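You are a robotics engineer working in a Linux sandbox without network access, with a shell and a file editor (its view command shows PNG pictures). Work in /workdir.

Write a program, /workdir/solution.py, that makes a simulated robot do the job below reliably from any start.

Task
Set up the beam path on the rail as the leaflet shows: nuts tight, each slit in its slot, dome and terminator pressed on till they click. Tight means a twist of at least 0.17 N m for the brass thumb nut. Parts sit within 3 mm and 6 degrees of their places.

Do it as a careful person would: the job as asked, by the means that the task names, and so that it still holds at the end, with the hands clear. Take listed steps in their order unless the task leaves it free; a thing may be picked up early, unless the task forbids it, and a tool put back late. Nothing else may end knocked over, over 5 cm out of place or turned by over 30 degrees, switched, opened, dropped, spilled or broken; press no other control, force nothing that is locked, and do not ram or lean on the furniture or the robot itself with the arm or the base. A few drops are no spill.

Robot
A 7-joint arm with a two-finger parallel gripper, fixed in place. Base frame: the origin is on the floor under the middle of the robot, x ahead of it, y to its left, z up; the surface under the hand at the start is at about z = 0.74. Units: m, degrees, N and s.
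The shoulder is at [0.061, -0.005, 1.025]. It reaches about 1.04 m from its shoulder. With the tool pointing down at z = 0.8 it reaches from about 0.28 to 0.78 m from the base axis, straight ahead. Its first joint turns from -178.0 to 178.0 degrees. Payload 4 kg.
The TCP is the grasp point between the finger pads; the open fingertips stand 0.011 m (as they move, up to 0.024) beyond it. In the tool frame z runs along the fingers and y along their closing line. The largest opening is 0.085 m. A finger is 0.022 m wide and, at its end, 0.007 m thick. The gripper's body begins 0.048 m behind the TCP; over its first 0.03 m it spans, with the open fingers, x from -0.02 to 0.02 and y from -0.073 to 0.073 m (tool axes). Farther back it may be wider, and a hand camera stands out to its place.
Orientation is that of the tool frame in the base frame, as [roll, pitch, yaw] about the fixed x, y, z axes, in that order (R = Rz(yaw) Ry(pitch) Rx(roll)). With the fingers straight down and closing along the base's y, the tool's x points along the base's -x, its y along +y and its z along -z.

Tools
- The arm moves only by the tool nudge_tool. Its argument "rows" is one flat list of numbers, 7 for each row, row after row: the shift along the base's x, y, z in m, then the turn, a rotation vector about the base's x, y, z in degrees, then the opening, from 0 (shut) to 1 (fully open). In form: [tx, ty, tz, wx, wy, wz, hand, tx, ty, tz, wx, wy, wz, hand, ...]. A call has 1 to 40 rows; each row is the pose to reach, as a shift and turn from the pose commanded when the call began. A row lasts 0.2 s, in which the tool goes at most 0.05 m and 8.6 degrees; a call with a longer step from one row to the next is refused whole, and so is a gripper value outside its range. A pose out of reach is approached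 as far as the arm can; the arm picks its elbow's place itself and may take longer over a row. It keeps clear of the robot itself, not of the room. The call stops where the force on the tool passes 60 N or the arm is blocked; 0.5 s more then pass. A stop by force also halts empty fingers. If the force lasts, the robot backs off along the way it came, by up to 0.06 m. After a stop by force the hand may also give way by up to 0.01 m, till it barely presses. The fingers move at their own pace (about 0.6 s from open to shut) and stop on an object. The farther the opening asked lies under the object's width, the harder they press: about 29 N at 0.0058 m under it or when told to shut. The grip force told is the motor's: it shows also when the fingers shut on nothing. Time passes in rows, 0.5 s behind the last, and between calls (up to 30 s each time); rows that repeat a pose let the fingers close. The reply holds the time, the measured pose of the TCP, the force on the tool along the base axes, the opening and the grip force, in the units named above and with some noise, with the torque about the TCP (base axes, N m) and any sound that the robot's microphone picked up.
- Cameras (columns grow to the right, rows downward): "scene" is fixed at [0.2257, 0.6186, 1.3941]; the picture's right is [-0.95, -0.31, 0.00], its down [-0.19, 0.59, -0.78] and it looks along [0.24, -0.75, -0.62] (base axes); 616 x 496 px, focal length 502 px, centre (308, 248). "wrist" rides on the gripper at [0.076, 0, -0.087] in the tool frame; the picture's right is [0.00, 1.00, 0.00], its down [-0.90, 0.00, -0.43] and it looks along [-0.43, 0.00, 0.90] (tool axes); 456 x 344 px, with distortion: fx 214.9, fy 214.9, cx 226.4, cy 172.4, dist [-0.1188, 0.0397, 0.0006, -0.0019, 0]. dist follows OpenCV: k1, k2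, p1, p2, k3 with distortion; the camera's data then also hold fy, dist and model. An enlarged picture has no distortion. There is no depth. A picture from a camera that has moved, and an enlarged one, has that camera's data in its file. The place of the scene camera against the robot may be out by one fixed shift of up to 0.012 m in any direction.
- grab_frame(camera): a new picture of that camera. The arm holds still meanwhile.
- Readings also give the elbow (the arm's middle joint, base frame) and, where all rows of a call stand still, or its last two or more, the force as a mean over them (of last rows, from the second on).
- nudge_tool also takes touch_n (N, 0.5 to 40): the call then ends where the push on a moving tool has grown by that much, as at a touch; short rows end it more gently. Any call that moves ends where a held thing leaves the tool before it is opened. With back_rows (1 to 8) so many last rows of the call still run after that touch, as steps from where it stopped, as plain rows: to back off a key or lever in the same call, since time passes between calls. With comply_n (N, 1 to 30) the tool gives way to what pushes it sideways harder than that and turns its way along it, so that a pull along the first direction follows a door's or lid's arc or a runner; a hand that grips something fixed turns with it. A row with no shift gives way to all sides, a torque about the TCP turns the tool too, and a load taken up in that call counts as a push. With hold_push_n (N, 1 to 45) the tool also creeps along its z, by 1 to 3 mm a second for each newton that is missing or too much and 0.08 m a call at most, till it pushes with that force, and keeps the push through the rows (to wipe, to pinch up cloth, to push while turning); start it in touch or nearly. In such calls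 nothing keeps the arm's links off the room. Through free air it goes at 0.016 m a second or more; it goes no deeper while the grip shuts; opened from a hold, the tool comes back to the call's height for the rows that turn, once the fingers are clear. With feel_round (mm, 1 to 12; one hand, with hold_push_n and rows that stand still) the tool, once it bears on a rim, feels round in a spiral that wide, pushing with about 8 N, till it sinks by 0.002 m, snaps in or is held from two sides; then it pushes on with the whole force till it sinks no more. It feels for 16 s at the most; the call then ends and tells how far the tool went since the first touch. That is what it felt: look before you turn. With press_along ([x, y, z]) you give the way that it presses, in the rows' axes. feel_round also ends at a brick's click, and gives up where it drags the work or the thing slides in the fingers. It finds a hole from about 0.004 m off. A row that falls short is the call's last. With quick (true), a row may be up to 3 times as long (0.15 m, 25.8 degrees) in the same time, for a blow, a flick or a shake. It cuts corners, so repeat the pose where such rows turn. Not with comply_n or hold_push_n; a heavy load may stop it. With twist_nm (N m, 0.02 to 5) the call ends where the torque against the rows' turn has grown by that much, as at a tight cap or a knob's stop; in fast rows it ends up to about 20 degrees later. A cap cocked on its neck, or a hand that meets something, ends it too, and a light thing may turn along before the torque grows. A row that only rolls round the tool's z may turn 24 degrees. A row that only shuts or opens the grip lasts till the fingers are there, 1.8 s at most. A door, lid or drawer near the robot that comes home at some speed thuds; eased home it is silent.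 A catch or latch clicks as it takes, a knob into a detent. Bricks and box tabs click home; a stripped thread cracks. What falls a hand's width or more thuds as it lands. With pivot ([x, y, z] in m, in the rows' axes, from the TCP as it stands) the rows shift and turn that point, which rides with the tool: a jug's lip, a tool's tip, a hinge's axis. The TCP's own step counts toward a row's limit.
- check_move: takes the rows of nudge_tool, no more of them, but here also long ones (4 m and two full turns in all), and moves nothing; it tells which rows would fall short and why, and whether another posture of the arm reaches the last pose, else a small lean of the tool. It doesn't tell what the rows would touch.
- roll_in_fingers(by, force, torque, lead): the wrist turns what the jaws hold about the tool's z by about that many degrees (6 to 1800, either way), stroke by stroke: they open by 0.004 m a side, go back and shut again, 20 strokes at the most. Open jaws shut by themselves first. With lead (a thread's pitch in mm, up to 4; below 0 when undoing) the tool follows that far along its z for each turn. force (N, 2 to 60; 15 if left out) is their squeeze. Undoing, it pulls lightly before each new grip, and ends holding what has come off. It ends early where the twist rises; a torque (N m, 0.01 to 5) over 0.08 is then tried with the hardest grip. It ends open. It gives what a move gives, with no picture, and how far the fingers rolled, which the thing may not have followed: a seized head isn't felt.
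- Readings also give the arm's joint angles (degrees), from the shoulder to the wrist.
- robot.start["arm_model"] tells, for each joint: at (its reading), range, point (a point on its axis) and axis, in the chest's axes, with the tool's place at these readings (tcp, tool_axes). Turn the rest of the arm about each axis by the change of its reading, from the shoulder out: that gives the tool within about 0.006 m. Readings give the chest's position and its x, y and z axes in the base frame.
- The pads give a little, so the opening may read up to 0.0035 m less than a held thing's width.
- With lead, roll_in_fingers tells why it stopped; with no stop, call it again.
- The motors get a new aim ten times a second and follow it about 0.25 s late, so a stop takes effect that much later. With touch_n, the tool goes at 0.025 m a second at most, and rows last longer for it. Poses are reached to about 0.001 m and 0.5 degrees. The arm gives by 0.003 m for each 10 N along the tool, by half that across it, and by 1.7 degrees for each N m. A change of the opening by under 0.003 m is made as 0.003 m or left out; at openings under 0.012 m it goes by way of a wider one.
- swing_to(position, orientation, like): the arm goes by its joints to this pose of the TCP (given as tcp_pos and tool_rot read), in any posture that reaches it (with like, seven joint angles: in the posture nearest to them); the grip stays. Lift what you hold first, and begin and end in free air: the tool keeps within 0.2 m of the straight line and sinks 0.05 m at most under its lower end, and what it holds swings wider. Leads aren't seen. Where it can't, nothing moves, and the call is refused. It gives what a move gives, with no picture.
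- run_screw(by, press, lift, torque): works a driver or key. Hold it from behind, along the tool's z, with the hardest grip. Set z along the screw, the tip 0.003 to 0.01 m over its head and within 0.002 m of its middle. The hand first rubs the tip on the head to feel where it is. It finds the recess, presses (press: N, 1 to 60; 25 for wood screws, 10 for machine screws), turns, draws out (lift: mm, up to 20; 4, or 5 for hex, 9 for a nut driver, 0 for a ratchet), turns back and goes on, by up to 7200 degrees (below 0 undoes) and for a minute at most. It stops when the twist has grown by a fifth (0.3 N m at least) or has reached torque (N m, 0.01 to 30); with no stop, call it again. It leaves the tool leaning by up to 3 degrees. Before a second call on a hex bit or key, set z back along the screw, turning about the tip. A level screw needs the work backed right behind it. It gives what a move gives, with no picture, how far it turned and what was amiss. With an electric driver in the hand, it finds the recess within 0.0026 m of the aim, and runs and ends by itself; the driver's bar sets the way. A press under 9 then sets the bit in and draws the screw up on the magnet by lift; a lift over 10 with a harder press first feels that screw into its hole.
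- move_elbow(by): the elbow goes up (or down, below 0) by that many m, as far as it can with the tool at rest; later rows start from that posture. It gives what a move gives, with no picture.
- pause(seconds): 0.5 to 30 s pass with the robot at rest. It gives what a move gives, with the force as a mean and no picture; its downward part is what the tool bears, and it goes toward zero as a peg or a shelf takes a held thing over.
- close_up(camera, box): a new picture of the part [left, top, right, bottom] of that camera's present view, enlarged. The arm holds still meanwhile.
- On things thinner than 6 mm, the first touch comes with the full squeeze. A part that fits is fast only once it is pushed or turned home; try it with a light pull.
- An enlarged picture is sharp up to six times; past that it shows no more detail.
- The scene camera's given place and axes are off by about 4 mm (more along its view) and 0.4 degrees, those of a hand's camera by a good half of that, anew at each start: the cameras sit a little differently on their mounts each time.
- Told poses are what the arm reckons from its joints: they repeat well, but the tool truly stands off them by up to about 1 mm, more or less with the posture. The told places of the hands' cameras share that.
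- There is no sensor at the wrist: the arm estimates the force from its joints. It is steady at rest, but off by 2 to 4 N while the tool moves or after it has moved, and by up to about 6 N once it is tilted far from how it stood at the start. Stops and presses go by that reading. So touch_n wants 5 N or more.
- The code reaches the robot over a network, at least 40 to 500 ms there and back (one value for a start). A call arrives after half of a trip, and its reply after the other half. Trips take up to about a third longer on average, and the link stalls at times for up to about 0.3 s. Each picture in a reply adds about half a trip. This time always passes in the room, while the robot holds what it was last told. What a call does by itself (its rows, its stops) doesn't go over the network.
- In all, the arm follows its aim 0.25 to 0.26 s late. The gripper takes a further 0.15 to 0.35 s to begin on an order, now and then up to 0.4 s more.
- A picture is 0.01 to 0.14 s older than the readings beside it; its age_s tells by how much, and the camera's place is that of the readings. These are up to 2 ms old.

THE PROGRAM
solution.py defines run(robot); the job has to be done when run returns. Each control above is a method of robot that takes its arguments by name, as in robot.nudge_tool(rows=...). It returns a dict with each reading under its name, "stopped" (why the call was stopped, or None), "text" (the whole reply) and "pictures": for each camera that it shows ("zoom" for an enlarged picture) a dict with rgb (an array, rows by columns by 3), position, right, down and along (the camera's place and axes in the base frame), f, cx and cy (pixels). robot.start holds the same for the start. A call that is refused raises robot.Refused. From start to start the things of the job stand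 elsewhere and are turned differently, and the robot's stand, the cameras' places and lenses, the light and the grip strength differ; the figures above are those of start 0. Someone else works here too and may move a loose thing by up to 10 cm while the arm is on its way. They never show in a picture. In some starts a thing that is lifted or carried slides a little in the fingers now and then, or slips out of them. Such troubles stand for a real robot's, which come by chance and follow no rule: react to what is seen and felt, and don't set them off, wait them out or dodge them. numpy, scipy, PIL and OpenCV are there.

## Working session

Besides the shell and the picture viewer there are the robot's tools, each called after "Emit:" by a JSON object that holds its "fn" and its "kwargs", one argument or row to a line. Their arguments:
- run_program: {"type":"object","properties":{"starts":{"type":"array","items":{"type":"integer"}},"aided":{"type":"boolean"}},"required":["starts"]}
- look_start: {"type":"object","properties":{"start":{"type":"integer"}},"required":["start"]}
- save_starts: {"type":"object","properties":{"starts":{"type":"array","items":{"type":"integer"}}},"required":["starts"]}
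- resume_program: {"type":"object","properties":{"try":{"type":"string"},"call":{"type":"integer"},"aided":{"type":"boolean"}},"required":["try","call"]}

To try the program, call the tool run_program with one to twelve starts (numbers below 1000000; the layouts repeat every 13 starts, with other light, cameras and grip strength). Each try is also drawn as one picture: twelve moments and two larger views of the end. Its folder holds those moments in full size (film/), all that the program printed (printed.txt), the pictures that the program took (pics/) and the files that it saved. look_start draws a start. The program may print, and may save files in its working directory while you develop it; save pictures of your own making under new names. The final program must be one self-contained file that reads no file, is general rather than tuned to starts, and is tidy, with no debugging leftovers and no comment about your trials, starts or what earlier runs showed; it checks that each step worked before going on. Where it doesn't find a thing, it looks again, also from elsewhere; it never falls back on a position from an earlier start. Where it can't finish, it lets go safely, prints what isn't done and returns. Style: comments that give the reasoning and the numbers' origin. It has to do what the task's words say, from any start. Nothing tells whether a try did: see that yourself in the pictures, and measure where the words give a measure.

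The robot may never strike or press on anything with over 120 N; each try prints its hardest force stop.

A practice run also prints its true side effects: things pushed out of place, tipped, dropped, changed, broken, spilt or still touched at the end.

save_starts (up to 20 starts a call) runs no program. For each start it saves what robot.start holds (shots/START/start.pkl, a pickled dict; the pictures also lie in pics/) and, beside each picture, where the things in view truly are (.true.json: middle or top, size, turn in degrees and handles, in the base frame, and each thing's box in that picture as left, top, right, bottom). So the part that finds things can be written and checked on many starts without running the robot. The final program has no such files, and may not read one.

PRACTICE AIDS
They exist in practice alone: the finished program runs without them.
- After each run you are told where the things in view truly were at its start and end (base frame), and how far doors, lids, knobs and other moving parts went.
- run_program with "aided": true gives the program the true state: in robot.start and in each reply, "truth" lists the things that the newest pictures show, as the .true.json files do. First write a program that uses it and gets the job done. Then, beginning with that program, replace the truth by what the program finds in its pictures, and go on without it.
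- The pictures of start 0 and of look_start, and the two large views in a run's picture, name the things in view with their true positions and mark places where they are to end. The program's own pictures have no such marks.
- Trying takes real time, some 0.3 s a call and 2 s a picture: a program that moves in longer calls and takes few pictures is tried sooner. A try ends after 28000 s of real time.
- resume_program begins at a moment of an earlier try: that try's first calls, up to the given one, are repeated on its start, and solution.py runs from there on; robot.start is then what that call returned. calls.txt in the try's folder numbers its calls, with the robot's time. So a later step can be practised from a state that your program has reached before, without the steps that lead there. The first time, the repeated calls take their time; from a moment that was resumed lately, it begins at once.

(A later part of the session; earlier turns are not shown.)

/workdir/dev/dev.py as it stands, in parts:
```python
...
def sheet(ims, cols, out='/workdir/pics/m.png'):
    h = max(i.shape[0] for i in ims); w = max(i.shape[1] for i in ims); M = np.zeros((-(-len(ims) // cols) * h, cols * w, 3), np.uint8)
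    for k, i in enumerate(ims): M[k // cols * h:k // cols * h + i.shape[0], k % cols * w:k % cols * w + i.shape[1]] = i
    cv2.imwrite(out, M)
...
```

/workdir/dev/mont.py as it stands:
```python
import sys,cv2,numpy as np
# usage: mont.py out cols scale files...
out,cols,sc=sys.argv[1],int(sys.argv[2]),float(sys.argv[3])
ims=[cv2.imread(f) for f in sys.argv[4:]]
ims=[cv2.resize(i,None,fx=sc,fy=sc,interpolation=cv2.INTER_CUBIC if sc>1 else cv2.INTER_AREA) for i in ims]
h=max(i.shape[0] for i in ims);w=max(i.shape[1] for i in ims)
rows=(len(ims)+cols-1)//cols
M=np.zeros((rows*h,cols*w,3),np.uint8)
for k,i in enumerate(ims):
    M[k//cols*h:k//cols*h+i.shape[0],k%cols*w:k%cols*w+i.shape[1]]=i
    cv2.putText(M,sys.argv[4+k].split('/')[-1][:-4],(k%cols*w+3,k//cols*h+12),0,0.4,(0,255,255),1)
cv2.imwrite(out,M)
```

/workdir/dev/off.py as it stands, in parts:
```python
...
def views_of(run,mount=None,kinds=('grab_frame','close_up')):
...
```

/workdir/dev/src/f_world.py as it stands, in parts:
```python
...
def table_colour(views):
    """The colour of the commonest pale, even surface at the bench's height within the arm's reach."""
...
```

```bash
cd /workdir; cat dev/src/h_job.py
```

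```text
# ------------------------------------------------------------------ the job

CLICKING = ("dome", "terminator")
# A nut seats after 6.1 turns of 1 mm, and the pads then slip on it at about 0.3 N m. The torque that it is
# tested with lies over the 0.17 N m asked for, and under what a weak grip can still pass on.
NUT_WIDTH, NUT_PITCH, NUT_DEGREES, NUT_TORQUE = 24.8, 1.0, 2250, 0.2


class Seat:
    """Where a part belongs: a place (mm) on its host, how far above that it first can touch, and how far
    short of it the part may be let go."""

    def __init__(self, kind, host, place, entry, shorts=(0,)):
        self.kind, self.host, self.T = kind, host, pose(np.multiply(place, MM))
        self.entry, self.shorts = entry * MM, shorts
        self.part, self.fast = None, False      # fast: screwed tight, or clicked home

    def __str__(self):
        return f"the {self.kind} part on the {self.host}"


def seats():
    """The leaflet's steps 2 to 7, in its order."""
    slots = [("silver", x) for x in SLOTS] + [("teal", -x) for x in SLOTS[::-1]]
    colours = "orange", "red", "yellow", "blue", "green", "white", "purple", "orange"
    return ([Seat(kind, "rail", (x, 0, 0), 16.6) for kind, x in STATIONS.items()]
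            + [Seat("nut", kind, (0, STUD_Y, FOOT), 8.6) for kind in STATIONS]
            + [Seat(colour, host, (x, 0, 20.4), 27.6, (0, 3, 6, 10, 14)) for colour, (host, x) in zip(colours, slots)]
            + [Seat("powder", "stage", (0, 0, 24.6), 4.4, (0, 1.5)), Seat("dome", "rail", (LAMP_X, 0, 70.5), 15.5),
               Seat("screen", "stage", (0, SOCKET_Y, 10), 17), Seat("terminator", "detector", (0, 0, 64.5), 5.5)])


class Job:
    def __init__(self, robot):
        self.arm = Arm(robot)
        self.bench, self.seats = Bench(self.arm), seats()
        self.eyes, self.rail_lost = self.bench.eyes, False

    # -- seats

    def host(self, seat):
        """The mounted carrier that a seat lies in, if any. The studs belong to the rail."""
        return next((t for t in self.bench.mounted if t.name == seat.host and seat.kind != "nut"), None)

    def seat_pose(self, seat):
        host = self.host(seat)
        return (host.T if host else self.bench.rail.T @ pose((STATIONS.get(seat.host, 0) * MM, 0, 0))) @ seat.T

    def nearest_pose(self, seat, T):
        """Of the poses in which a part may sit in a seat, the one nearest to T."""
        goal = self.seat_pose(seat)
        if SHAPES[seat.kind].round:
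            return pose(goal[:3, 3], rotation_between(T[:3, 2], goal[:3, 2]) @ T[:3, :3])
        return min(goal @ symmetries(seat.kind), key=lambda other: apart(other, T)[1])

    def sits(self, seat, part, raised=0.0):
        """Whether a part is in its seat, or up to so far above it, within what the task allows."""
        goal = self.nearest_pose(seat, part.T)
        x, y, z = apply(part.T, part.shape.centre) - apply(goal, part.shape.centre)
        log("    sits?", seat.kind, mm([x, y, z]), apart(goal, part.T)[1]) if math.hypot(x, y) < 0.01 else None  # dev
        return part.name == seat.kind and math.hypot(x, y) < 2.6 * MM and abs(z) < 2.6 * MM + raised and apart(goal, part.T)[1] < 6

    def resting_in(self, seat):
        """The loose part that lies in a seat, or on it waiting to be fastened."""
        raised = seat.entry if seat.kind == "nut" else 2 * MM if seat.kind in CLICKING else 0
        return next((t for t in self.bench.loose if t.name == seat.kind and self.sits(seat, t, raised)), None)

    # -- choosing

    def parking(self, thing, planner):
        """What a planner makes of the ways to set a part down on bare bench, or None."""
        seat = min((s for s in self.seats if s.kind == thing.name), key=lambda s: s.part is not None)
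        for spot in itertools.islice(self.bench.free_spots(thing.centre), 2):
            for goals, costs in parking_poses(thing, spot, self.seat_pose(seat)):
                plan = planner(goals, shorts=(0, 1.5), goal_costs=costs)
                if plan:
                    return plan
        return None

    def choose(self, seat):
        """What to take next for a seat and how, and whether it can go there at once. If not, it is the part
        itself, to be set down for a better grasp, or a neighbour that is in the way."""
        bench = self.bench
        for thing in bench.loose:
            level_roll(thing)
        parts = [t for t in bench.loose if t.name == seat.kind]
        free = [t for t in parts if not lying_on(t, bench.loose)]
        goals = self.seat_pose(seat) @ symmetries(seat.kind)
        plans = [(t, plan_taking(t, goals, Surroundings(bench, t), seat.shorts, straight=seat.kind == "nut")) for t in free]
        plans = [(thing, plan, True) for thing, plan in plans if plan]
        if plans:
            return min(plans, key=lambda choice: choice[1].cost + 3 * (choice[0].likeness < SURE))
        gaps = {t: min(t.distance(apply(part.T, part.shape.probes)).min() for part in parts) for t in bench.loose if t not in parts}
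        neighbours = sorted((t for t in gaps if gaps[t] < 0.025), key=lambda t: (bool(lying_on(t, bench.loose)), gaps[t]))
        for least in (1.0, -1.5, -4.0):     # in a heap, the fingers may have to nudge a neighbour aside
            for thing in free + neighbours + [t for t in parts if t not in free]:
                plan = self.parking(thing, functools.partial(plan_taking, thing, around=Surroundings(bench, thing, least)))
                if plan:
                    return thing, plan, False
        bench.inspect(parts[0])
        raise Trouble(f"there is no way to take the {seat.kind} part")

    # -- taking

    def grasp(self, thing, plan):
        """Look at a part once more from just above, and close the fingers on it."""
        arm, bench, before = self.arm, self.bench, thing.T
        log("take", thing.name, "cost", plan.cost, "lean in part", round(angle_between(plan.grasp[:3, 2], -UP)), "lean", round(angle_between((thing.T @ plan.grasp)[:3, 2], -UP)), "tip", mm(backed(plan.grasp, -fingertip(plan.width) * MM)[:3, 3]), plan.width, plan.opening)  # dev
        bench.failed_grasps.append(thing.T @ plan.grasp)        # till it has proved itself
        arm.travel(backed(thing.T @ plan.grasp, 0.055), bench.room(), plan.opening)
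        if not bench.confirm(thing, [self.eyes.close(thing.centre, 3.2 * thing.shape.radius + 0.02)]):
            bench.forget(thing)
            raise Trouble(f"the {thing.name} part is not as it was")
        if np.linalg.norm(thing.centre - thing.at(before).centre) > 3 * MM or apart(before, thing.T)[1] > 7:
            bench.inspect(thing)
            raise Trouble(f"the {thing.name} part has shifted")
        grasp = thing.T @ plan.grasp
        bench.forget(thing)
        arm.line(backed(grasp, 0.045))
        touched = arm.feel(grasp, step=2 * MM)
        log("  at grasp: touched", touched, mm(arm.tool[:3, 3] - grasp[:3, 3]), apart(arm.tool, grasp)[1], "joints", arm.joints, "force", arm.force)  # dev
        if touched and apart(arm.tool, grasp)[0] > 2 * MM:
            self.back_out(plan.opening, f"the fingers met something on their way to the {thing.name} part")
        held = thing.at(inverse(arm.tool) @ thing.T)
        arm.fingers(0)
        log("  width", arm.opening, "of", plan.width, "force", arm.force)  # dev
        if not plan.width - 2.5 < arm.opening < plan.width + 1.5:
            bench.phantoms.append(thing)
            self.back_out(max(plan.opening, arm.opening + 6), f"the fingers did not close properly on the {thing.name} part")
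        arm.held, arm.grip = held, arm.opening
        held.likeness, held.T = self.fit_held(self.held_picture(), held.T)
        bench.failed_grasps.pop()

    def back_out(self, opening, why):
        self.arm.held = None
        self.arm.fingers(opening)
        self.arm.withdraw(-0.055 * self.arm.aim[:3, 2])
        raise Trouble(why)

    def take(self, thing, plan):
        self.grasp(thing, plan)
        grasp = self.arm.aim
        if self.arm.feel(shifted(grasp, 0.022 * UP), 15, 3 * MM):       # the heaviest part weighs under 5 N
            self.bench.failed_grasps.append(grasp)
            self.bench.phantoms.append(thing)
            self.arm.feel(grasp)
            self.back_out(plan.opening, f"the {thing.name} part is caught")

    def held_picture(self):
        return self.eyes.close(self.arm.load.centre, 2.2 * self.arm.held.shape.radius + 0.012)

    def fit_held(self, view, start):
        """Fit the held part from a pose in the tool frame. The pads square it up, but it can slide and swing
        between them, which shows in the edges that lie level in the picture. Gives their support, and the pose."""
        tool, others = self.arm.tool, self.bench.things()
        load = self.arm.held.at(tool @ start)
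        fit([Tether(load, (1.2, 1, 1.2), (1, 2, 1.5), backed(tool, -0.016))], [view], (2.0, 1.3, 0.8, 0.5, 0.4), others, most=300)
        support, length = edge_support(load, [view], others, 0.4 * MM, level_only=True)
        log("  held", load.name, "support %.2f of %.0f mm" % (support, length), "like %.2f" % likeness(load, [view], others), "change in tool", mm((load.centre - self.arm.load.centre) @ tool[:3, :3]), Rotation.from_matrix(tool[:3, :3].T @ load.T[:3, :3] @ self.arm.held.T[:3, :3].T).as_rotvec(degrees=True).round(1))  # dev
        snap("held %s %.2f" % (load.name, support), view, [load], others); keep("held", view, tool, self.arm.held, load, others, self.arm.opening)  # dev
        return support, inverse(tool) @ load.T

    def watch_held(self):
        """See whether the part still lies in the fingers as it did, and follow it if it has slid."""
        held = self.arm.held
        support, T = self.fit_held(self.held_picture(), held.T)
        if support < 0.55 * held.likeness:
            raise Trouble(f"the {held.name} part has slid in the fingers")
        held.T = T

    # -- putting

    def over(self, goal, rise):
        """The tool pose that holds the part so far above a goal."""
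        return shifted(goal @ inverse(self.arm.held.T), rise * UP)

    def release(self):
        """From here on the held part counts as lying where it is."""
        part, self.arm.held = self.arm.load, None
        part.likeness = SURE
        self.bench.loose.append(part)
        return part

    def let_go(self, opening):
        part = self.release()
        self.arm.fingers(opening)
        self.arm.withdraw(0.05 * UP)
        return part

    def park(self):
        """Set the held part down on bare bench."""
        arm, bench = self.arm, self.bench
        plan = self.parking(arm.load, functools.partial(plan_putting, arm.held, arm.grip, around=Surroundings(bench, arm.load)))
        if plan is None:                    # as it is held it rests in no known way, so it may topple
            lowest = min(apply(body.T, body.shape.corners)[:, 2].min() for body in (arm.load, arm.hand))
            plan = Putting(shifted(arm.load.T, next(bench.free_spots(arm.load.centre)) - np.r_[arm.load.centre[:2], lowest]), arm.grip + 10, 0)
        arm.travel(self.over(plan.goal, 0.025), bench.room())
        arm.feel(self.over(plan.goal, plan.short or -2.5 * MM), 6, 1.2 * MM)
        log("  parked at", mm(arm.load.T[:3, 3] - plan.goal[:3, 3]), arm.force)  # dev
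        part = self.let_go(plan.opening)
        part.T = plan.goal
        if not bench.confirm(part, [self.eyes.close(part.centre, 3.2 * part.shape.radius + 0.02)]):
            bench.inspect(part)

    def look_at_seat(self, seat, width):
        """Measure the held part and its seat afresh; gives the pose that the part is to take."""
        arm, bench, host = self.arm, self.bench, self.host(seat)
        self.watch_held()
        view = self.eyes.close((arm.load.T + shifted(self.seat_pose(seat), seat.entry * UP))[:3, 3] / 2, width)
        if not bench.refit_rail([view], [arm.load]):
            self.rail_lost = True
            raise Trouble("the rail is not where it was")
        if host:                            # a carrier has a millimetre of play on its stud and pin
            fit([Tether(host, (0.4, 0.4, 0.1), (0.1, 0.1, 0.4))], [view], (0.9, 0.6, 0.45), bench.things() + [arm.load])
        snap("over", view, [arm.load, bench.rail] + bench.mounted)  # dev
        return self.nearest_pose(seat, arm.load.T)

    def insert(self, seat):
        """Bring the held part over its seat, line it up by pictures, and lower it till it is in.
        Gives the opening to leave it with."""
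        arm, bench = self.arm, self.bench

        def planned():
            plan = plan_putting(arm.held, arm.grip, self.seat_pose(seat) @ symmetries(seat.kind), Surroundings(bench, arm.load), seat.shorts)
            if plan is None:
                raise Trouble(f"the {seat.kind} part can't be put in as it is held")
            return plan

        def lowered():
            """A touch well over the seat is a touch on its rim. A nut only goes on the stud's tip."""
            touched = arm.feel(self.over(goal, plan.short or -0.007), 8, 1.2 * MM)
            log("  touched", touched, "off seat", mm((arm.load.T - goal)[:3, 3] @ bench.rail.T[:3, :3]), "force", arm.force, arm.heard)  # dev
            return not touched or (arm.load.T - goal)[2, 3] < (0.0105 if seat.kind == "nut" else plan.short + 0.004)

        plan = planned()
        # The first look is from above the tube's lamp, the highest thing on the rail, in case the rail was moved.
        arm.travel(self.over(plan.goal, max(bench.rail.T[2, 3] + 0.1 - plan.goal[2, 3], seat.entry + 0.02)), bench.room())
        goal = self.look_at_seat(seat, 0.22)
        for _ in range(2):
            arm.line(self.over(goal, seat.entry + 0.008))
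            goal = self.look_at_seat(seat, 2.4 * arm.held.shape.radius + 0.06)
            arm.line(self.over(goal, seat.entry + 0.003))
            log("  lined up", mm((arm.load.T - goal)[:3, 3] @ bench.rail.T[:3, :3]), "joints", arm.joints, "force", arm.force)  # dev
            if lowered():
                return plan.opening
            arm.feel_round()
            log("  felt round", arm.text.split("]]")[-1].replace("\n", " ; "))  # dev
            if lowered():
                return plan.opening
            arm.withdraw((self.over(goal, seat.entry + 0.008) - arm.tool)[2, 3] * UP)
        raise Trouble(f"the {seat.kind} part does not go in")

    # -- fastening

    def screw_down(self, seat):
        """Run the held nut down its stud in strokes, tighten it and leave it. Tells whether it got tight."""
        arm, start = self.arm, self.arm.aim
        seated, room = self.over(self.nearest_pose(seat, arm.load.T), 0), self.bench.room()
        height, opening = max((start - seated)[2, 3], 0), NUT_WIDTH + 7

        def reach(way):
            """How far the hand may roll: next to the detector its knuckles leave some 55 degrees in all."""
            for angle in range(5, 80, 5):
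                tool = seated @ flat_pose(0, 0, 0, way * angle)
                if min(room.gap(hand_at(tool, w), MM) for w in (NUT_WIDTH, opening)) < MM or np.isinf(strain(tool, 160)):
                    return way * (angle - 5)
            return way * 75

        def rolled(first, last):
            """Rows of at most 24 degrees from one angle to another, both included, as deep as the nut has got."""
            tool = shifted(start, -min(turned / 360 * NUT_PITCH * MM, height) * UP)
            return [tool @ flat_pose(0, 0, 0, a) for a in np.linspace(first, last, math.ceil(abs(last - first) / 23.5) + 1)]

        def strokes(first, count):
            """Turn the nut on, open, go back and shut again."""
            forth, back = rolled(first, high), rolled(high, low)
            arm.follow((forth + back[:1] + back + back[-1:]) * count, ([0] * (len(forth) + 1) + [opening] * len(back) + [0]) * count)
            log("  turned", turned, "width", arm.opening, "force", arm.force, arm.stopped)  # dev
            if arm.stopped or abs(arm.opening - NUT_WIDTH) > 2:
                self.bench.forget(nut)
                self.back_out(opening, "the nut did not take the thread")
            return count * max(high - first - 2, 0)         # the pads lose 2 degrees in taking up the load

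        low, high = reach(-1), reach(1)
        log("  sector", low, high, "height", mm(height))  # dev
        if high - low < 20:
            raise Trouble("there is no room to turn the nut")
        nut, turned, tight = self.release(), 0, False
        to_go = min(NUT_DEGREES, height / (NUT_PITCH * MM) * 360)
        turned += strokes(0, 1)
        while not tight and turned < to_go + 900:
            turned += strokes(low, int(np.clip(math.ceil((to_go - turned) / (high - low)), 1, 2 if high - low > 70 else 4)))
            if turned >= to_go:
                # The twist reading wanders as the wrist turns, so only a stop that comes at once counts.
                reply = arm.call("roll_in_fingers", by=20, lead=NUT_PITCH, torque=NUT_TORQUE)
                log("  roll", turned, arm.text.split("]]")[-1].replace("\n", " ; "), heading((inverse(start) @ arm.tool)[:3, 0]))  # dev
                arm.aim, arm.asked = arm.tool, arm.opening
                tight = "torque" in (arm.stopped or "") and reply.get("fingers rolled", 0) < 9
                if not tight:
                    arm.move(leg(arm.aim, rolled(low, low)[0], 0.01, 8, eased=False))
                    arm.fingers(0)
        arm.withdraw(0.05 * UP)
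        return nut, tight

    def press_held(self, seat):
        """Press the held part on till it clicks, with no more than the pads can pass on (some 28 N)."""
        for newtons in (16, 24):
            if "snap" not in self.arm.heard:
                self.arm.feel(shifted(self.arm.aim, -0.02 * UP), newtons, 1 * MM)
                log("  pressed", newtons, self.arm.heard, mm((self.arm.load.T - self.seat_pose(seat))[:3, 3]))  # dev
        return "snap" in self.arm.heard

    def press_on_top(self, part):
        """Press a part home with the shut fingertips, as hard as the stiffest push fits need (45 N)."""
        arm, room = self.arm, self.bench.room(part)
        top = part.centre + (part.shape.high - part.shape.centre)[2] * UP
        tools = np.array([pose(top + fingertip(0) * MM * UP, leaning((0, 0, 0), yaw)) for yaw in range(0, 360, 15)])
        best = cheapest(lambda tool: (0 if room.gap(hand_at(tool, 0), 0.005) >= 0.005 else np.inf, None), tools, strain(tools))
        if best is None:
            raise Trouble(f"the top of the {part.name} part is out of reach")
        arm.travel(backed(tools[best[1]], 0.03), self.bench.room(), 0)
        if not arm.feel(backed(tools[best[1]], -0.008), 6):
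            arm.withdraw(0.05 * UP)
            self.bench.forget(part)
            raise Trouble(f"the {part.name} part was not felt")
        for newtons in (30, 45):
            if "snap" not in arm.heard:
                arm.follow([arm.aim] * 12, hold_push_n=newtons)
                log("  pressed on top", newtons, arm.force, arm.heard, arm.stopped)  # dev
        arm.withdraw(0.06 * UP)

    # -- the steps

    def check(self, seat, part):
        """Look whether a part that was let go sits in its seat; if one picture leaves a doubt, from all sides."""
        bench = self.bench
        part.T = self.nearest_pose(seat, part.T)
        view = self.eyes.close(part.centre, 2.4 * part.shape.radius + 0.06)
        bench.refit_rail([view])
        part.T = goal = self.nearest_pose(seat, part.T)
        if not (bench.confirm(part, [view], (0.7, 0.7, 1.5)) and self.sits(seat, part, -0.6 * MM)):
            part.T = goal
            bench.inspect(part, anew=False)

    def adopt(self, seat):
        """Count the part that sits in a seat as mounted, if it is as fast as it has to be."""
        part = self.resting_in(seat)
        if part and self.sits(seat, part) and (seat.fast or seat.kind not in ("nut",) + CLICKING):
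            self.bench.loose.remove(part)
            self.bench.mounted.append(part)
            seat.part = part

    def work_on(self, seat):
        """One go at a seat: it gets the part in, or fastens it, or moves something aside, or finds the part."""
        arm, bench = self.arm, self.bench
        if arm.held:
            self.park()
        if self.rail_lost:
            bench.find_rail()
            self.rail_lost = False
        parts = [t for t in bench.loose if t.name == seat.kind]
        if not parts:
            return bench.hunt(seat.kind)
        part, arm.heard = self.resting_in(seat), ""
        if part is None:
            thing, plan, direct = self.choose(seat)
            self.take(thing, plan)
            if not direct:
                return self.park()
            opening, seat.fast = self.insert(seat), False
            if seat.kind in CLICKING:
                seat.fast = self.press_held(seat)
            if seat.kind != "nut":
                part = self.let_go(opening)
        elif seat.kind == "nut":
            plan = plan_taking(part, self.seat_pose(seat) @ symmetries("nut"), Surroundings(bench, part), (0,), straight=True)
            if plan is None:
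                raise Trouble("the nut on its stud can't be reached")
            self.grasp(part, plan)
        else:
            self.press_on_top(part)
            seat.fast = True
        if seat.kind == "nut":
            part, seat.fast = self.screw_down(seat)
        self.check(seat, part)

    def fill(self, seat):
        for _ in range(14):
            self.adopt(seat)
            if seat.part:
                return
            save_state(self, seat.kind) if not self.arm.held else None  # dev
            try:
                self.work_on(seat)
            except Trouble as trouble:
                print(f"Trying again: {trouble}.")
                log("TROUBLE", trouble)  # dev
                if isinstance(trouble, Slipped):
                    self.bench.forget(trouble.load)
        self.adopt(seat)
        if seat.part is None:
            raise Stuck(f"{seat} could not be mounted")

    def review(self):
        """Look the whole rail over. What later work has put out of its seat counts as loose again."""
        bench = self.bench
        views = bench.scan(bench.rail.centre, 0.2, [apply(bench.rail.T, (x, -0.015, 0.04)) for x in (-0.14, -0.03, 0.08, 0.17)])
        bench.refit_rail(views)
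        for seat in self.seats[len(STATIONS):]:         # the carriers are held by their nuts
            part = seat.part
            if not (bench.confirm(part, closest_views(views, part.centre, part.shape.radius)) and self.sits(seat, part)):
                log("REVIEW doubts", seat)  # dev
                bench.mounted.remove(part)
                bench.loose.append(part)
                seat.part = None
                bench.inspect(part, anew=False)
                self.adopt(seat)

    def do(self):
        for tries_left in (2, 1, 0):
            try:
                self.bench.survey()
                break
            except Trouble as trouble:
                if not tries_left:
                    raise Stuck(trouble) from None
        for _ in range(3):
            for seat in self.seats:
                self.fill(seat)
            self.review()
            if all(seat.part for seat in self.seats):
                return

    def stand_clear(self):
        """Put down whatever is held, and lift the open hand away."""
        arm = self.arm
        if arm.held:
            self.park()
        arm.withdraw(max(TABLE + 0.22 - arm.tool[2, 3], 0.01) * UP)
        arm.fingers(WIDE_OPEN)


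def run(robot):
    job = Job(robot)
    for stage in (job.do, job.stand_clear):
        try:
            stage()
        except (Trouble, Stuck) as reason:
            print(f"Stopped: {reason}.")
    for seat in job.seats:
        if seat.part is None:
            print(f"Not done: {seat}.")
    if all(seat.part for seat in job.seats):
        print("The beam path is set up.")
```

```bash
cd /workdir; cat dev/dev.py dev/off.py dev/sumlog.py dev/full.py dev/quick.py dev/build.py dev/x1.py; ls runs; ls runs/016_start28 | head -30; free -m; nproc
```

```text
# development hooks: logging, overlays, snapshots (never part of the final program)
import pickle as _pickle, time as _time, os as _os
np.set_printoptions(precision=3, suppress=True, linewidth=200)
_LOG = dict(calls=0, t0=_time.time(), clock=0.0, n=0, dir='.')
def log(*a):
    with open(_LOG['dir'] + '/log.txt', 'a') as f:
        print('[%d %.0fs]' % (_LOG['calls'], _time.time() - _LOG['t0']), *[('%.3g' % x if isinstance(x, float) else x) for x in a], file=f)
def mm(x): return np.round(np.asarray(x) / MM, 1)
def overlay(v, things, others=(), sc=1, label=''):
    im = cv2.resize(v.rgb[..., ::-1], None, fx=sc, fy=sc, interpolation=cv2.INTER_CUBIC)
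    for t in things:
        for tr in traces_of(t, [v], list(others) + list(things), 1500):
            tr.measure(max(0.35 * MM, 0.7 * v.pixel_size(t.centre)))
            for q, f in zip(tr.pixels, tr.found): cv2.circle(im, tuple(np.round(((q + 0.5) * sc - 0.5) * 16).astype(int)), 12, (0, 255, 0) if f > 0.4 else (0, 0, 255), -1, cv2.LINE_AA, 4)
    cv2.putText(im, label, (3, 12), 0, 0.45, (0, 255, 255), 1); return im
def snap(label, v, things, others=()):
    _LOG['n'] += 1
    cv2.imwrite(_LOG['dir'] + '/o%03d_%02d_%s.jpg' % (_LOG['calls'], _LOG['n'] % 100, label.split()[0]), overlay(v, things, others, label='%d %s' % (_LOG['calls'], label)), [1, 88])
def sheet(ims, cols, out='/workdir/pics/m.png'):
    h = max(i.shape[0] for i in ims); w = max(i.shape[1] for i in ims); M = np.zeros((-(-len(ims) // cols) * h, cols * w, 3), np.uint8)
    for k, i in enumerate(ims): M[k // cols * h:k // cols * h + i.shape[0], k % cols * w:k % cols * w + i.shape[1]] = i
    cv2.imwrite(out, M)
class Recorder:
    def __init__(s, robot):
        s.robot, s.start, s.Refused = robot, robot.start, robot.Refused
        s.f = open('calls.pkl', 'ab'); _pickle.dump(('start', {}, robot.start), s.f); s.f.flush()
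    def __getattr__(s, name):
        def call(**a):
            try: r = getattr(s.robot, name)(**a)
            except s.Refused as e:
                log('REFUSED', name, e); _pickle.dump((name, a, str(e)), s.f); s.f.flush(); raise
            _LOG['calls'] += 1; _pickle.dump((name, a, r), s.f); s.f.flush()
            with open('calls.log', 'a') as f:
                print(_LOG['calls'], name, {k: (len(v) // 7 if k == 'rows' else np.round(v, 3).tolist() if not isinstance(v, str) else v) for k, v in a.items()}, '|', r.get('text', '').replace('\n', ' ; ') if name not in ('close_up', 'grab_frame') else '', file=f)
            return r
        return call
def save_state(job, tag):
    b = job.bench; ts = lambda L: [(t.name, t.T, t.likeness) for t in L]
    _pickle.dump(dict(fixed=ts([b.rail, b.tray, b.mat]), furniture=ts(b.furniture), loose=ts(b.loose), mounted=ts(b.mounted), last=b.last_seen, bare=b.bare_table,
                      fast=[s.fast for s in job.seats], seats=[b.mounted.index(s.part) if s.part in b.mounted else None for s in job.seats], mount=(job.eyes.mount.error, job.eyes.mount.table_colour), lens=job.eyes.lens, in_tool=job.eyes.in_tool, asked=job.arm.asked, calls=_LOG['calls']),
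                 open(_LOG['dir'] + '/state%03d.pkl' % _LOG['calls'], 'wb'))
    log('STATE', tag)
def load_state(robot, path):
    d = _pickle.load(open(path, 'rb'))
    def ts(L):
        out = [Thing(n, SHAPES[n], T) for n, T, _ in L]
        for t, x in zip(out, L): t.likeness = x[2]
        return out
    start = robot.start
    if 'tcp_pos' not in start:
        f = open(_os.path.dirname(path) + '/calls.pkl', 'rb'); R = []
        try:
            while True: R.append(_pickle.load(f)[2])
        except EOFError: pass
        R = [r for r in R if not isinstance(r, str)]; first = int(open(_os.path.dirname(path) + '/first.txt').read()) if _os.path.exists(_os.path.dirname(path) + '/first.txt') else 0
        start = [r for r in R[:d['calls'] - first + 1] if 'tcp_pos' in r][-1]
    open(_LOG['dir'] + '/first.txt', 'w').write(str(d['calls']))
    robot.start = {**start, 'pictures': {'wrist': d['lens']}}
    job = Job(robot); b = job.bench
    b.rail, b.tray, b.mat = ts(d['fixed']); b.furniture, b.loose, b.mounted, b.last_seen, b.bare_table = ts(d['furniture']), ts(d['loose']), ts(d['mounted']), d['last'], d['bare']
    for s, k in zip(job.seats, d['seats']): s.part = None if k is None else b.mounted[k]
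    for s, k in zip(job.seats, d.get('fast', [])): s.fast = k
    job.eyes.mount.error, job.eyes.mount.table_colour = d['mount']; job.eyes.in_tool = d['in_tool']; job.arm.asked = d['asked']; _LOG['calls'] = d['calls']
    return job
def keep(tag, view, tool, held, load, others, opening):
    with open(_LOG['dir'] + '/keep.pkl', 'ab') as f:
        _pickle.dump(dict(tag=tag, call=_LOG['calls'], name=held.name, tool=tool, start=held.T, fitted=inverse(tool) @ load.T, base=held.likeness, opening=opening, others=[(o.name, o.T) for o in others],
                          picture=dict(rgb=view.rgb, f=view.f, cx=view.c[0] + 0.5, cy=view.c[1] + 0.5, position=view.told[:3, 3], right=view.told[:3, 0], down=view.told[:3, 1], along=view.told[:3, 2]),
                          mount=(view.mount.error, view.mount.table_colour)), f)
# offline helpers: exec the sources and dev hooks
import sys,glob,json,os,pickle,time
for _f in sorted(glob.glob('/workdir/dev/src/*.py'))+['/workdir/dev/dev.py']: exec(compile(open(_f).read(),_f,'exec'))
os.makedirs('/tmp/off',exist_ok=True);_LOG['dir']='/tmp/off'
def calls(run):
    out=[];f=open(glob.glob(f'/workdir/runs/{run}*')[0]+'/calls.pkl','rb')
    while True:
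        try: out.append(pickle.load(f))
        except EOFError: return out
class Replay:
    class Refused(Exception): pass
    class End(BaseException): pass
    def __init__(s,run,at=0):
        s.c=calls(run);s.start=s.c[0][2];s.k=at
    def __getattr__(s,name):
        def call(**a):
            s.k+=1
            if s.k>=len(s.c): raise s.End('end of record')
            n,b,r=s.c[s.k]
            if n!=name: raise s.End(f'call {s.k}: recorded {n}, asked {name}')
            if isinstance(r,str): raise s.Refused(r)
            _LOG['calls']+=1
            return r
        return call
def views_of(run,mount=None,kinds=('grab_frame','close_up')):
    rb=Replay(run);arm=Arm(rb);eyes=Eyes(arm);V=[]
    if mount: eyes.mount=mount
    for k,(n,a,r) in enumerate(rb.c[1:],1):
        if isinstance(r,str): continue
        if 'tcp_pos' in r: arm._read(r)
        if n in kinds:
            v=eyes._view(list(r['pictures'].values())[0]);v.k=k;v.tool=arm.tool;V.append(v)
    return V,eyes
# usage: sumlog.py run-prefix...  : the eventful lines of each log
import sys,glob,re
for pre in sys.argv[1:]:
    for d in sorted(glob.glob(f'/workdir/runs/{pre}*')):
        L=open(d+'/log.txt').read().splitlines(); print('==',d.split('/')[-1],L[-1][:60])
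        for l in L:
            m=re.search(r'found (\w+) ([\d.]+)',l)
            if re.search(r'TROUBLE|CRASH|Error|REFUSED|hunt|parked|felt round|REVIEW|on top|find rail|no way|roll ',l) or (m and float(m.group(2))<0.43): print(l[:170])
        try: print('   printed:',[x for x in open(d+'/printed.txt').read().splitlines() if not x.startswith('Trying')][-6:])
        except Exception: pass
_run = run
def run(robot):
    try: _run(Recorder(robot))
    except Exception:
        import traceback; log('CRASH', traceback.format_exc()); raise
    log('END')
def _quick_screw(self, seat):
    arm = self.arm; start = arm.aim; nut = self.release()
    arm.follow([start @ flat_pose(0, 0, 0, 7)]); arm.fingers(32); arm.withdraw(0.05 * UP)
    seat.T = pose((0, STUD_Y * MM, (FOOT + 6.3) * MM))
    return nut, True
Job.screw_down = _quick_screw
# usage: build.py final | build.py dev [extra.py ...]   -> /workdir/solution.py
import sys,glob,re
src=[open(f).read().strip('\n') for f in sorted(glob.glob('/workdir/dev/src/*.py'))]
s='\n\n\n'.join(src)+'\n'
if sys.argv[1]=='final':
    s=''.join(l for l in s.splitlines(True) if not l.rstrip().endswith('# dev'))
else:
    s+='\n\n'+open('/workdir/dev/dev.py').read()+''.join('\n'+open(f).read() for f in sys.argv[2:])
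compile(s,'solution.py','exec');open('/workdir/solution.py','w').write(s);print(len(s.splitlines()),'lines')
def run(robot):
    job=load_state(Recorder(robot),'/workdir/runs/010_start0/state160.pkl')
    bench, arm = job.bench, job.arm
    seat = job.seats[5]
    nut = min((t for t in bench.loose if t.name == 'nut'), key=lambda t: np.linalg.norm(t.centre[:2] - [0.331, -0.424]))
    level_roll(nut)
    plan = plan_taking(nut, job.seat_pose(seat) @ symmetries('nut'), Surroundings(bench, nut), (0,), straight=True)
    job.take(nut, plan); job.insert(seat); job.release(); start = arm.aim
    def truth():
        r = arm.call('grab_frame', camera='wrist'); t = r.get('truth')
        t = t if isinstance(t, list) else [dict(name=k, **v) if isinstance(v, dict) else v for k, v in t.items()]
        return [{k: v for k, v in x.items() if k not in ('box', 'size', 'name')} for x in t if 'nut' in str(x) and 'thumb' in str(x)]
    def rolled(a, b, sunk, step=23.5):
        return [shifted(start, -sunk * MM * UP) @ flat_pose(0, 0, 0, x) for x in np.linspace(a, b, math.ceil(abs(b - a) / step) + 1)[1:]]
    log(truth())
    arm.follow(rolled(0, 75, 0)); turned = 75; log(turned, truth())
    def stroke(n, size, step=23.5):
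        nonlocal turned
        sunk = min(turned / 360, 5.8)
        back, forth = rolled(75, 75 - size, sunk), rolled(75 - size, 75, sunk, step)
        arm.follow((forth[-1:] * 2 + back + back[-1:] + forth) * n, ([0] + [32] * (1 + len(back)) + [0] * (1 + len(forth))) * n); turned += size * n
    def mz():
        return arm.call('pause', seconds=0.5)['moment'][2]
    for _ in range(6):
        stroke(2, 150); log(turned, truth(), arm.heard)
    for _ in range(14):
        stroke(1, 50, 12); m0 = float(arm.text.split('moment: [')[1].split(']')[0].split(',')[2]); m1 = mz(); arm.fingers(32); m2 = mz()
        log(turned, 'moment', m0, m1, m2, 'held', m1 - m2, truth(), arm.heard); arm.fingers(0)
    for torque in (0.17, 0.25, 0.35, 0.5, 0.7):
        arm.fingers(32); at = heading((inverse(start) @ arm.tool)[:3, 0]); arm.follow(rolled(at, -20, 5.8))
        arm.call('roll_in_fingers', by=90, lead=1.0, torque=torque); arm.aim = arm.tool
        log('builtin', torque, arm.text.split(']]')[-1].replace('\n', ' ; '), truth(), arm.heard)
    arm.withdraw(0.06 * UP)
002_start0
003_start0
004_start0
005_start0
005_start1
005_start7
006_start10
006_start11
006_start12
006_start2
006_start3
006_start4
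006_start5
006_start6
006_start8
006_start9
007_start0
007_start6
007_start9
009_start13
009_start14
009_start15
009_start18
010_start0
011_start0
012_start0
013_start0
014_start0
015_start0
016_start27
016_start28
016_start29
016_start30
calls.log
calls.pkl
calls.txt
film
film.png
keep.pkl
log.txt
o055_01_found.jpg
o055_02_found.jpg
o055_03_found.jpg
o055_04_found.jpg
o055_05_found.jpg
o055_06_found.jpg
o055_07_found.jpg
o055_08_found.jpg
o055_09_found.jpg
o055_10_found.jpg
o055_11_found.jpg
o055_12_found.jpg
o055_13_found.jpg
o055_14_found.jpg
o055_15_found.jpg
o061_16_confirm.jpg
o061_17_found.jpg
o082_18_found.jpg
o084_19_confirm.jpg
o088_20_held.jpg
o091_21_held.jpg
o092_22_over.jpg
o094_23_held.jpg
               total        used        free      shared  buff/cache   available
Mem:            3984         264        3812          13          63        3720
Swap:              0           0           0
2
```

```bash
cd /workdir; python3 dev/sumlog.py 016 | cut -c1-150 | awk '!seen[$0]++' | head -130; head -45 runs/016_start28/log.txt
```

```text
== 016_start27 [230 567s] END
[57 157s] found detector 0.379 [0.264 0.698 0.783] tilt 0
[57 210s] found blue 0.342 [0.56  0.252 0.771] tilt 27
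[84 282s] TROUBLE the stage part is not as it was
[84 282s] hunt stage [0.163 0.598 0.763]
[148 386s] TROUBLE no free way leads to the next pose
[150 399s]   parked at [-0.5  0.   1. ] [ 1.4  0.7 -1.4]
[228 556s] TROUBLE no free way leads to the next pose
[228 557s] TROUBLE no free way leads to the next pose
[228 558s] TROUBLE no free way leads to the next pose
[228 559s] TROUBLE no free way leads to the next pose
[228 560s] TROUBLE no free way leads to the next pose
[228 561s] TROUBLE no free way leads to the next pose
   printed: ['Not done: the purple part on the teal.', 'Not done: the orange part on the teal.', 'Not done: the powder part on the stage.', 'Not done:
== 016_start28 [929 1955s] END
[55 191s] found red 0.334 [ 0.559 -0.475  0.766] tilt 18
[55 192s] found orange 0.233 [ 0.598 -0.397  0.776] tilt 102
[55 192s] found powder 0.288 [ 0.375 -0.396  0.765] tilt 100
[55 194s] found white 0.36 [ 0.606 -0.349  0.786] tilt 144
[82 269s] found white 0.38 [ 0.651 -0.307  0.758] tilt 106
[196 480s] hunt nut [ 0.282 -0.549  0.749]
[212 505s] found orange 0.248 [ 0.432 -0.452  0.8  ] tilt 169
[212 505s] found powder 0.235 [ 0.38  -0.39   0.781] tilt 135
[212 505s] found nut 0.229 [ 0.37  -0.456  0.763] tilt 83
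[242 565s] TROUBLE the nut part is not as it was
[242 565s] hunt nut [ 0.37  -0.456  0.763]
[258 596s] found orange 0.418 [ 0.428 -0.451  0.774] tilt 0
[328 771s] found red 0.349 [ 0.525 -0.015  0.823] tilt 105
[331 783s] TROUBLE the red part is not as it was
[331 783s] hunt red [ 0.525 -0.015  0.823]
[346 812s] found red 0.335 [ 0.526 -0.016  0.812] tilt 67
[356 842s] TROUBLE the rail is not where it was
[359 866s]   parked at [-0.1 -0.1 -2.4] [ 2.2 -0.4  4.6]
[408 922s] find rail 0.0737 [12.   3.4 -6.3]
[418 963s] TROUBLE the rail is not where it was
[420 976s]   parked at [-0.  -0.3  0.7] [1.7 0.3 4.6]
[462 1012s] find rail 0.0701 [11.9  3.4 -6.3]
[473 1054s] TROUBLE the rail is not where it was
[475 1066s]   parked at [-0.5 -0.   1.4] [1.7 1.2 4.1]
[518 1110s] find rail 0.0621 [ 1.   4.8 -6.3]
[529 1161s] TROUBLE the rail is not where it was
[533 1183s]   parked at [ 0.8 -0.6 -0. ] [ 2.6 -0.5  1.3]
[575 1231s] find rail 0.0583 [ 8.8 -1.7 -6.3]
[586 1287s] TROUBLE the rail is not where it was
[589 1303s]   parked at [0.1 0.2 0.3] [0.8 0.2 2.7]
[632 1347s] find rail 0.0699 [12.2  3.6 -6.3]
[643 1400s] TROUBLE the rail is not where it was
[645 1412s]   parked at [-0.2 -0.  -0.1] [1.6 0.4 5. ]
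[688 1456s] find rail 0.0601 [ 0.9  4.4 -6.3]
[699 1506s] TROUBLE the rail is not where it was
[701 1519s]   parked at [ 0.3 -0.4  0.1] [2.6 2.4 3.5]
[744 1564s] find rail 0.0616 [-0.2  4.2 -6.3]
[755 1621s] TROUBLE the rail is not where it was
[757 1635s]   parked at [-0.2 -0.3  0.2] [1.6 2.1 5.6]
[799 1675s] find rail 0.0709 [11.5  3.7 -6.3]
[811 1728s] TROUBLE the rail is not where it was
[813 1741s]   parked at [ 0.5 -0.3  0.4] [0.6 1.7 3.4]
[855 1782s] find rail 0.0721 [11.6  3.5 -6.3]
[866 1840s] TROUBLE the rail is not where it was
[868 1855s]   parked at [-0.2 -0.4  1.7] [2.  0.8 3.5]
[911 1895s] find rail 0.069 [12.   3.3 -6.3]
[922 1934s] TROUBLE the rail is not where it was
[924 1947s]   parked at [-0.2  0.4 -0.2] [0.  3.7 3.3]
== 016_start29 [477 1051s] END
[56 99s] found screen 0.417 [0.533 0.162 0.774] tilt 1
[56 187s] found red 0.427 [ 0.654 -0.473  0.786] tilt 122
[62 215s] found red 0.316 [ 0.643 -0.472  0.764] tilt 20
[183 444s]   parked at [-0.4  0.5  0.3] [0.4 0.2 0.1]
[216 515s]   parked at [ 0.7  0.2 -1.3] [ 0.9 -0.2  3.5]
[273 668s]   felt round 
[281 718s]   felt round  ; stopped in row 3: it sank and bears again, or is held from two sides; the commanded pose is now the measured one
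[291 742s] found red 0.316 [ 0.58  -0.095  0.818] tilt 91
[300 768s] TROUBLE the fingers did not close properly on the red part
[300 768s] hunt red [ 0.58  -0.094  0.817]
[316 789s] found red 0.252 [ 0.573 -0.093  0.83 ] tilt 145
[324 806s] TROUBLE the fingers did not close properly on the red part
[324 806s] hunt red [ 0.573 -0.092  0.83 ]
[339 830s] found red 0.261 [ 0.564 -0.069  0.817] tilt 104
[346 850s] TROUBLE the fingers did not close properly on the red part
[346 850s] hunt red [ 0.563 -0.069  0.817]
[362 872s] found red 0.257 [ 0.571 -0.1    0.82 ] tilt 97
[369 891s] TROUBLE the fingers did not close properly on the red part
[369 891s] hunt red [ 0.573 -0.1    0.819]
[385 911s] hunt red [ 0.66  -0.258  0.74 ]
[403 937s] found red 0.345 [ 0.565 -0.104  0.838] tilt 154
[403 937s] TROUBLE no free way leads to the next pose
[406 947s] TROUBLE the red part is not as it was
[406 947s] hunt red [ 0.565 -0.104  0.838]
[421 969s] hunt red [ 0.39 -0.06  0.74]
[436 990s] found red 0.279 [ 0.553 -0.072  0.826] tilt 108
[443 1004s] TROUBLE the fingers did not close properly on the red part
[443 1004s] hunt red [ 0.553 -0.07   0.826]
[459 1023s] hunt red [ 0.714 -0.15   0.74 ]
[475 1047s] found red 0.257 [ 0.574 -0.095  0.833] tilt 130
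== 016_start30 [56 165s]   candidates terminator [0.47, 0.17, 0.13, 0.12, 0
[56 93s] found screen 0.412 [0.589 0.263 0.774] tilt 3
   printed: []
[11 34s] overview [('rail', 0.42, array([ 0.525, -0.112]), -92), ('tray', 0.49, array([ 0.405, -0.472]), 1), ('mat', 0.39, array([0.459, 0.234]), 4), ('leaflet', 0.32, array([ 0.666, -0.141]), -11)]
[49 80s]   elbow 0.0474 [ 30.6  23.4 -26.7  89.6  25.1  73.4  96.2]
[55 90s] mount [0.6 0.1 0. ] [-0.46  -0.031  0.155]
[55 97s]   candidates teal [0.69]
[55 102s]   candidates silver [0.49]
[55 108s]   candidates detector [0.55]
[55 114s]   candidates stage [0.7]
[55 118s]   candidates screen [0.45]
[55 118s] found teal 0.686 [0.532 0.279 0.772] tilt 0
[55 118s] found silver 0.49 [0.382 0.268 0.772] tilt 0
[55 118s] found detector 0.549 [0.54  0.175 0.783] tilt 0
[55 118s] found stage 0.698 [0.399 0.165 0.762] tilt 0
[55 118s] found screen 0.447 [0.479 0.223 0.774] tilt 2
[55 123s]   candidates red [0.33, 0.26]
[55 131s]   candidates blue [0.69, 0.67]
[55 136s]   candidates green [0.64, 0.24]
[55 144s]   candidates purple [0.59, 0.65]
[55 152s]   candidates orange [0.23, 0.21, 0.17]
[55 156s]   candidates powder [0.24, 0.22]
[55 161s]   candidates dome [0.09, 0.14]
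[55 167s]   candidates yellow [0.15, 0.16]
[55 175s]   candidates nut [0.4, 0.6, 0.38, 0.6, 0.41]
[55 183s]   candidates terminator [0.58, 0.21, 0.17, 0.15, 0.33]
[55 191s]   candidates white [0.15, 0.26, 0.25, 0.36, 0.3]
[55 191s] found red 0.334 [ 0.559 -0.475  0.766] tilt 18
[55 191s] found blue 0.689 [ 0.504 -0.375  0.771] tilt 0
[55 191s] found green 0.616 [ 0.383 -0.566  0.772] tilt 0
[55 191s] found purple 0.647 [ 0.538 -0.433  0.763] tilt 0
[55 192s] found orange 0.233 [ 0.598 -0.397  0.776] tilt 102
[55 192s] found powder 0.288 [ 0.375 -0.396  0.765] tilt 100
[55 192s] found nut 0.601 [ 0.282 -0.549  0.749] tilt 13
[55 193s] found nut 0.619 [ 0.293 -0.395  0.756] tilt 1
[55 193s] found terminator 0.575 [ 0.425 -0.572  0.756] tilt 90
[55 194s] found white 0.36 [ 0.606 -0.349  0.786] tilt 144
[61 220s] confirm purple was 0.647 now 0.623 moved [ 0.1  0.4 -0.7] 0.393
[61 222s]   candidates red [0.37, 0.43]
[61 223s] found red 0.711 [ 0.562 -0.469  0.763] tilt 0
[65 229s]   elbow 0.0203 [-15.2  30.4  23.   99.5 -13.1  25.1 -96.8]
[69 240s]   candidates orange [0.09, 0.1, 0.09]
[76 253s]   candidates powder [0.21, 0.18]
[82 268s]   candidates white [0.17, 0.34, 0.31, 0.21, 0.27]
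[82 269s] found white 0.38 [ 0.651 -0.307  0.758] tilt 106
[82 269s] STATE silver
[82 270s] take silver cost 0.957 lean in part 0 lean 0 tip [ 0.  0. 30.] 44 56
[84 276s] confirm silver was 0.49 now 0.502 moved [ 0.2 -0.  -0. ] 0.271
```

```bash
cd /workdir; python3 dev/mont.py pics/m.png 4 0.8 runs/016_start28/o055_0[5-9]*.jpg runs/016_start28/o055_1*.jpg runs/016_start28/o061*.jpg; ls runs/016_start28/pics | head -12
```

```text
000_scene.json
000_scene.png
000_wrist.json
000_wrist.png
004_wrist.json
004_wrist.png
006_wrist.json
006_wrist.png
009_wrist.json
009_wrist.png
011_wrist.json
011_wrist.png
```

View /workdir/pics/m.png

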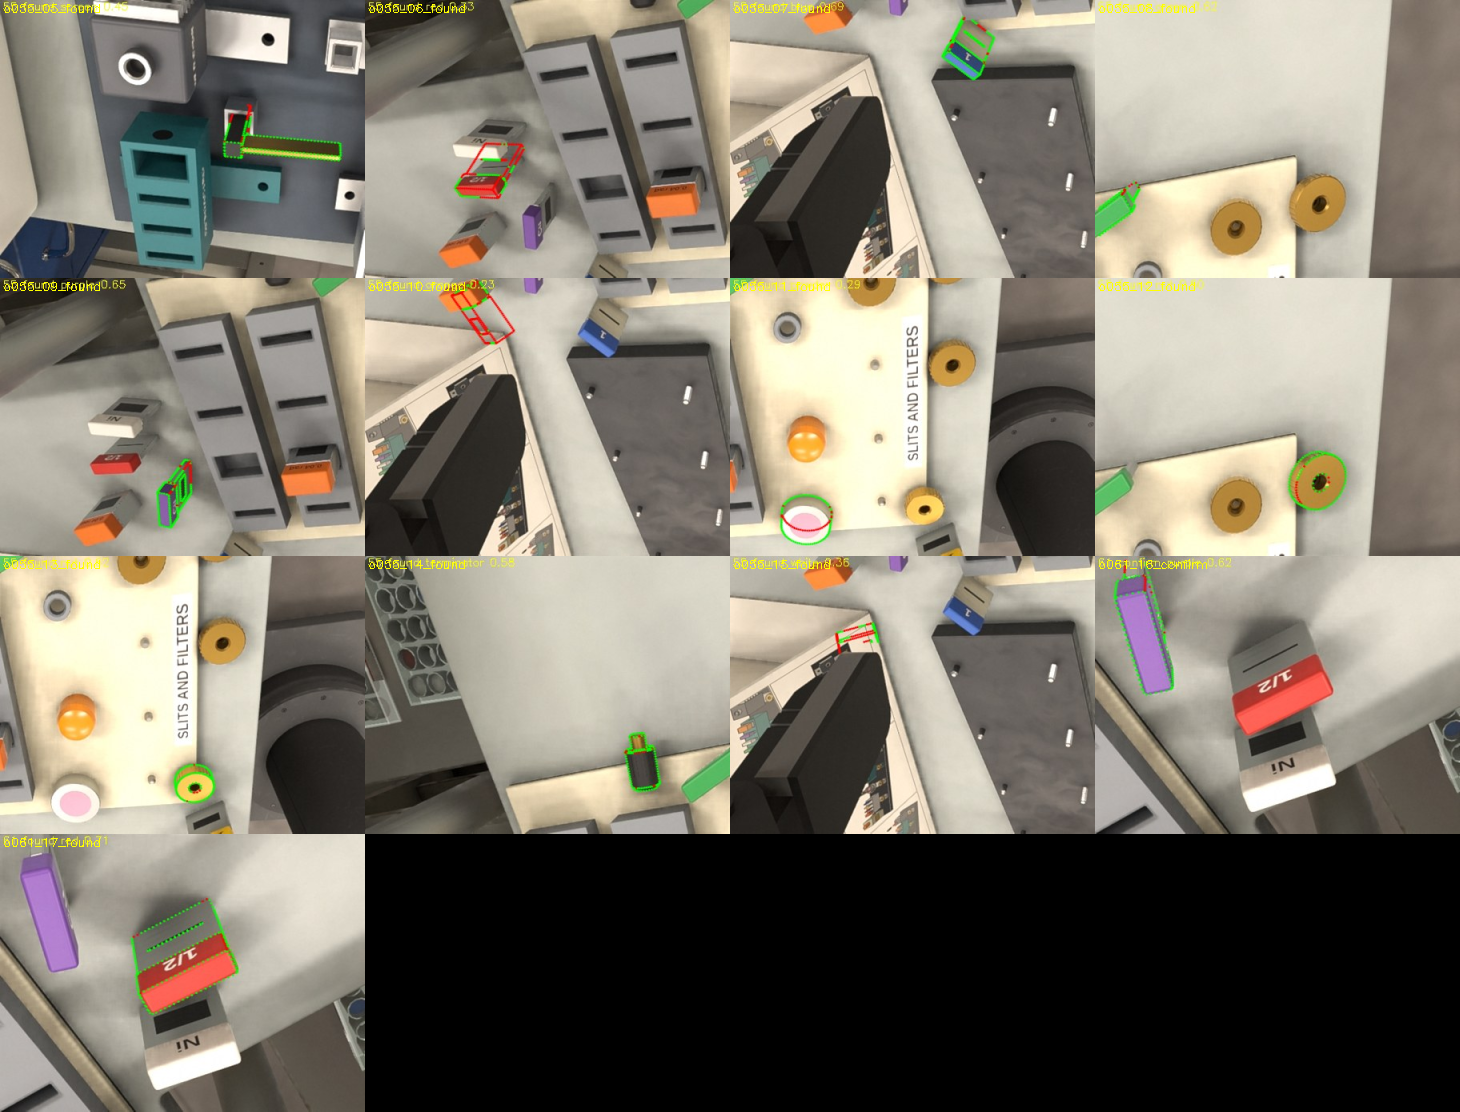

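```bash
cd /workdir; export OMP_NUM_THREADS=1 OPENBLAS_NUM_THREADS=1; cat > dev/t22.py <<'E'
exec(open('/workdir/dev/off.py').read())
for run in ['016_start27','016_start28','016_start29','016_start30','010_start0']:
    V,eyes=views_of(run)
    wide=[v for v in V if v.dist is not None][:9]
    tc=table_colour(wide);print(run,len(wide),tc,tc/tc[1])
    if run=='016_start28':
        sheet([v.rgb[...,::-1] for v in wide[:6]],3)
        for v in V[5:56:4]:
            print(v.k,table_colour([v]) if 0 else '',np.percentile(v.rgb.reshape(-1,3),[50,70],axis=0).tolist())
E
python3 dev/t22.py
```

```text
016_start27 5 [140. 133. 123.] [1.053 1.    0.925]
016_start28 5 [219. 215. 199.] [1.019 1.    0.926]
13  [[187.0, 183.0, 167.0], [207.0, 202.0, 185.0]]
17  [[208.0, 195.0, 170.0], [251.0, 225.0, 202.0]]
22  [[123.0, 111.0, 98.0], [131.0, 118.0, 105.0]]
28  [[206.0, 202.0, 186.0], [209.0, 205.0, 189.0]]
32  [[199.0, 194.0, 177.0], [216.0, 200.0, 183.0]]
37  [[109.0, 106.0, 96.0], [127.0, 119.0, 107.0]]
42  [[117.0, 116.0, 107.0], [131.0, 128.0, 117.0]]
46  [[109.0, 119.0, 115.0], [188.0, 176.0, 151.0]]
52  [[119.0, 114.0, 106.0], [183.0, 171.0, 154.0]]
57  [[163.0, 152.0, 142.0], [184.0, 175.0, 170.0]]
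66  [[206.0, 199.0, 186.0], [214.0, 207.0, 193.0]]
76  [[190.0, 180.0, 162.0], [213.0, 189.0, 174.0]]
84  [[136.0, 132.0, 124.0], [202.0, 197.0, 182.0]]
016_start29 5 [139. 140. 137.] [0.993 1.    0.979]
016_start30 5 [145. 143. 133.] [1.014 1.    0.93 ]
010_start0 5 [193. 192. 186.] [1.005 1.    0.969]
```

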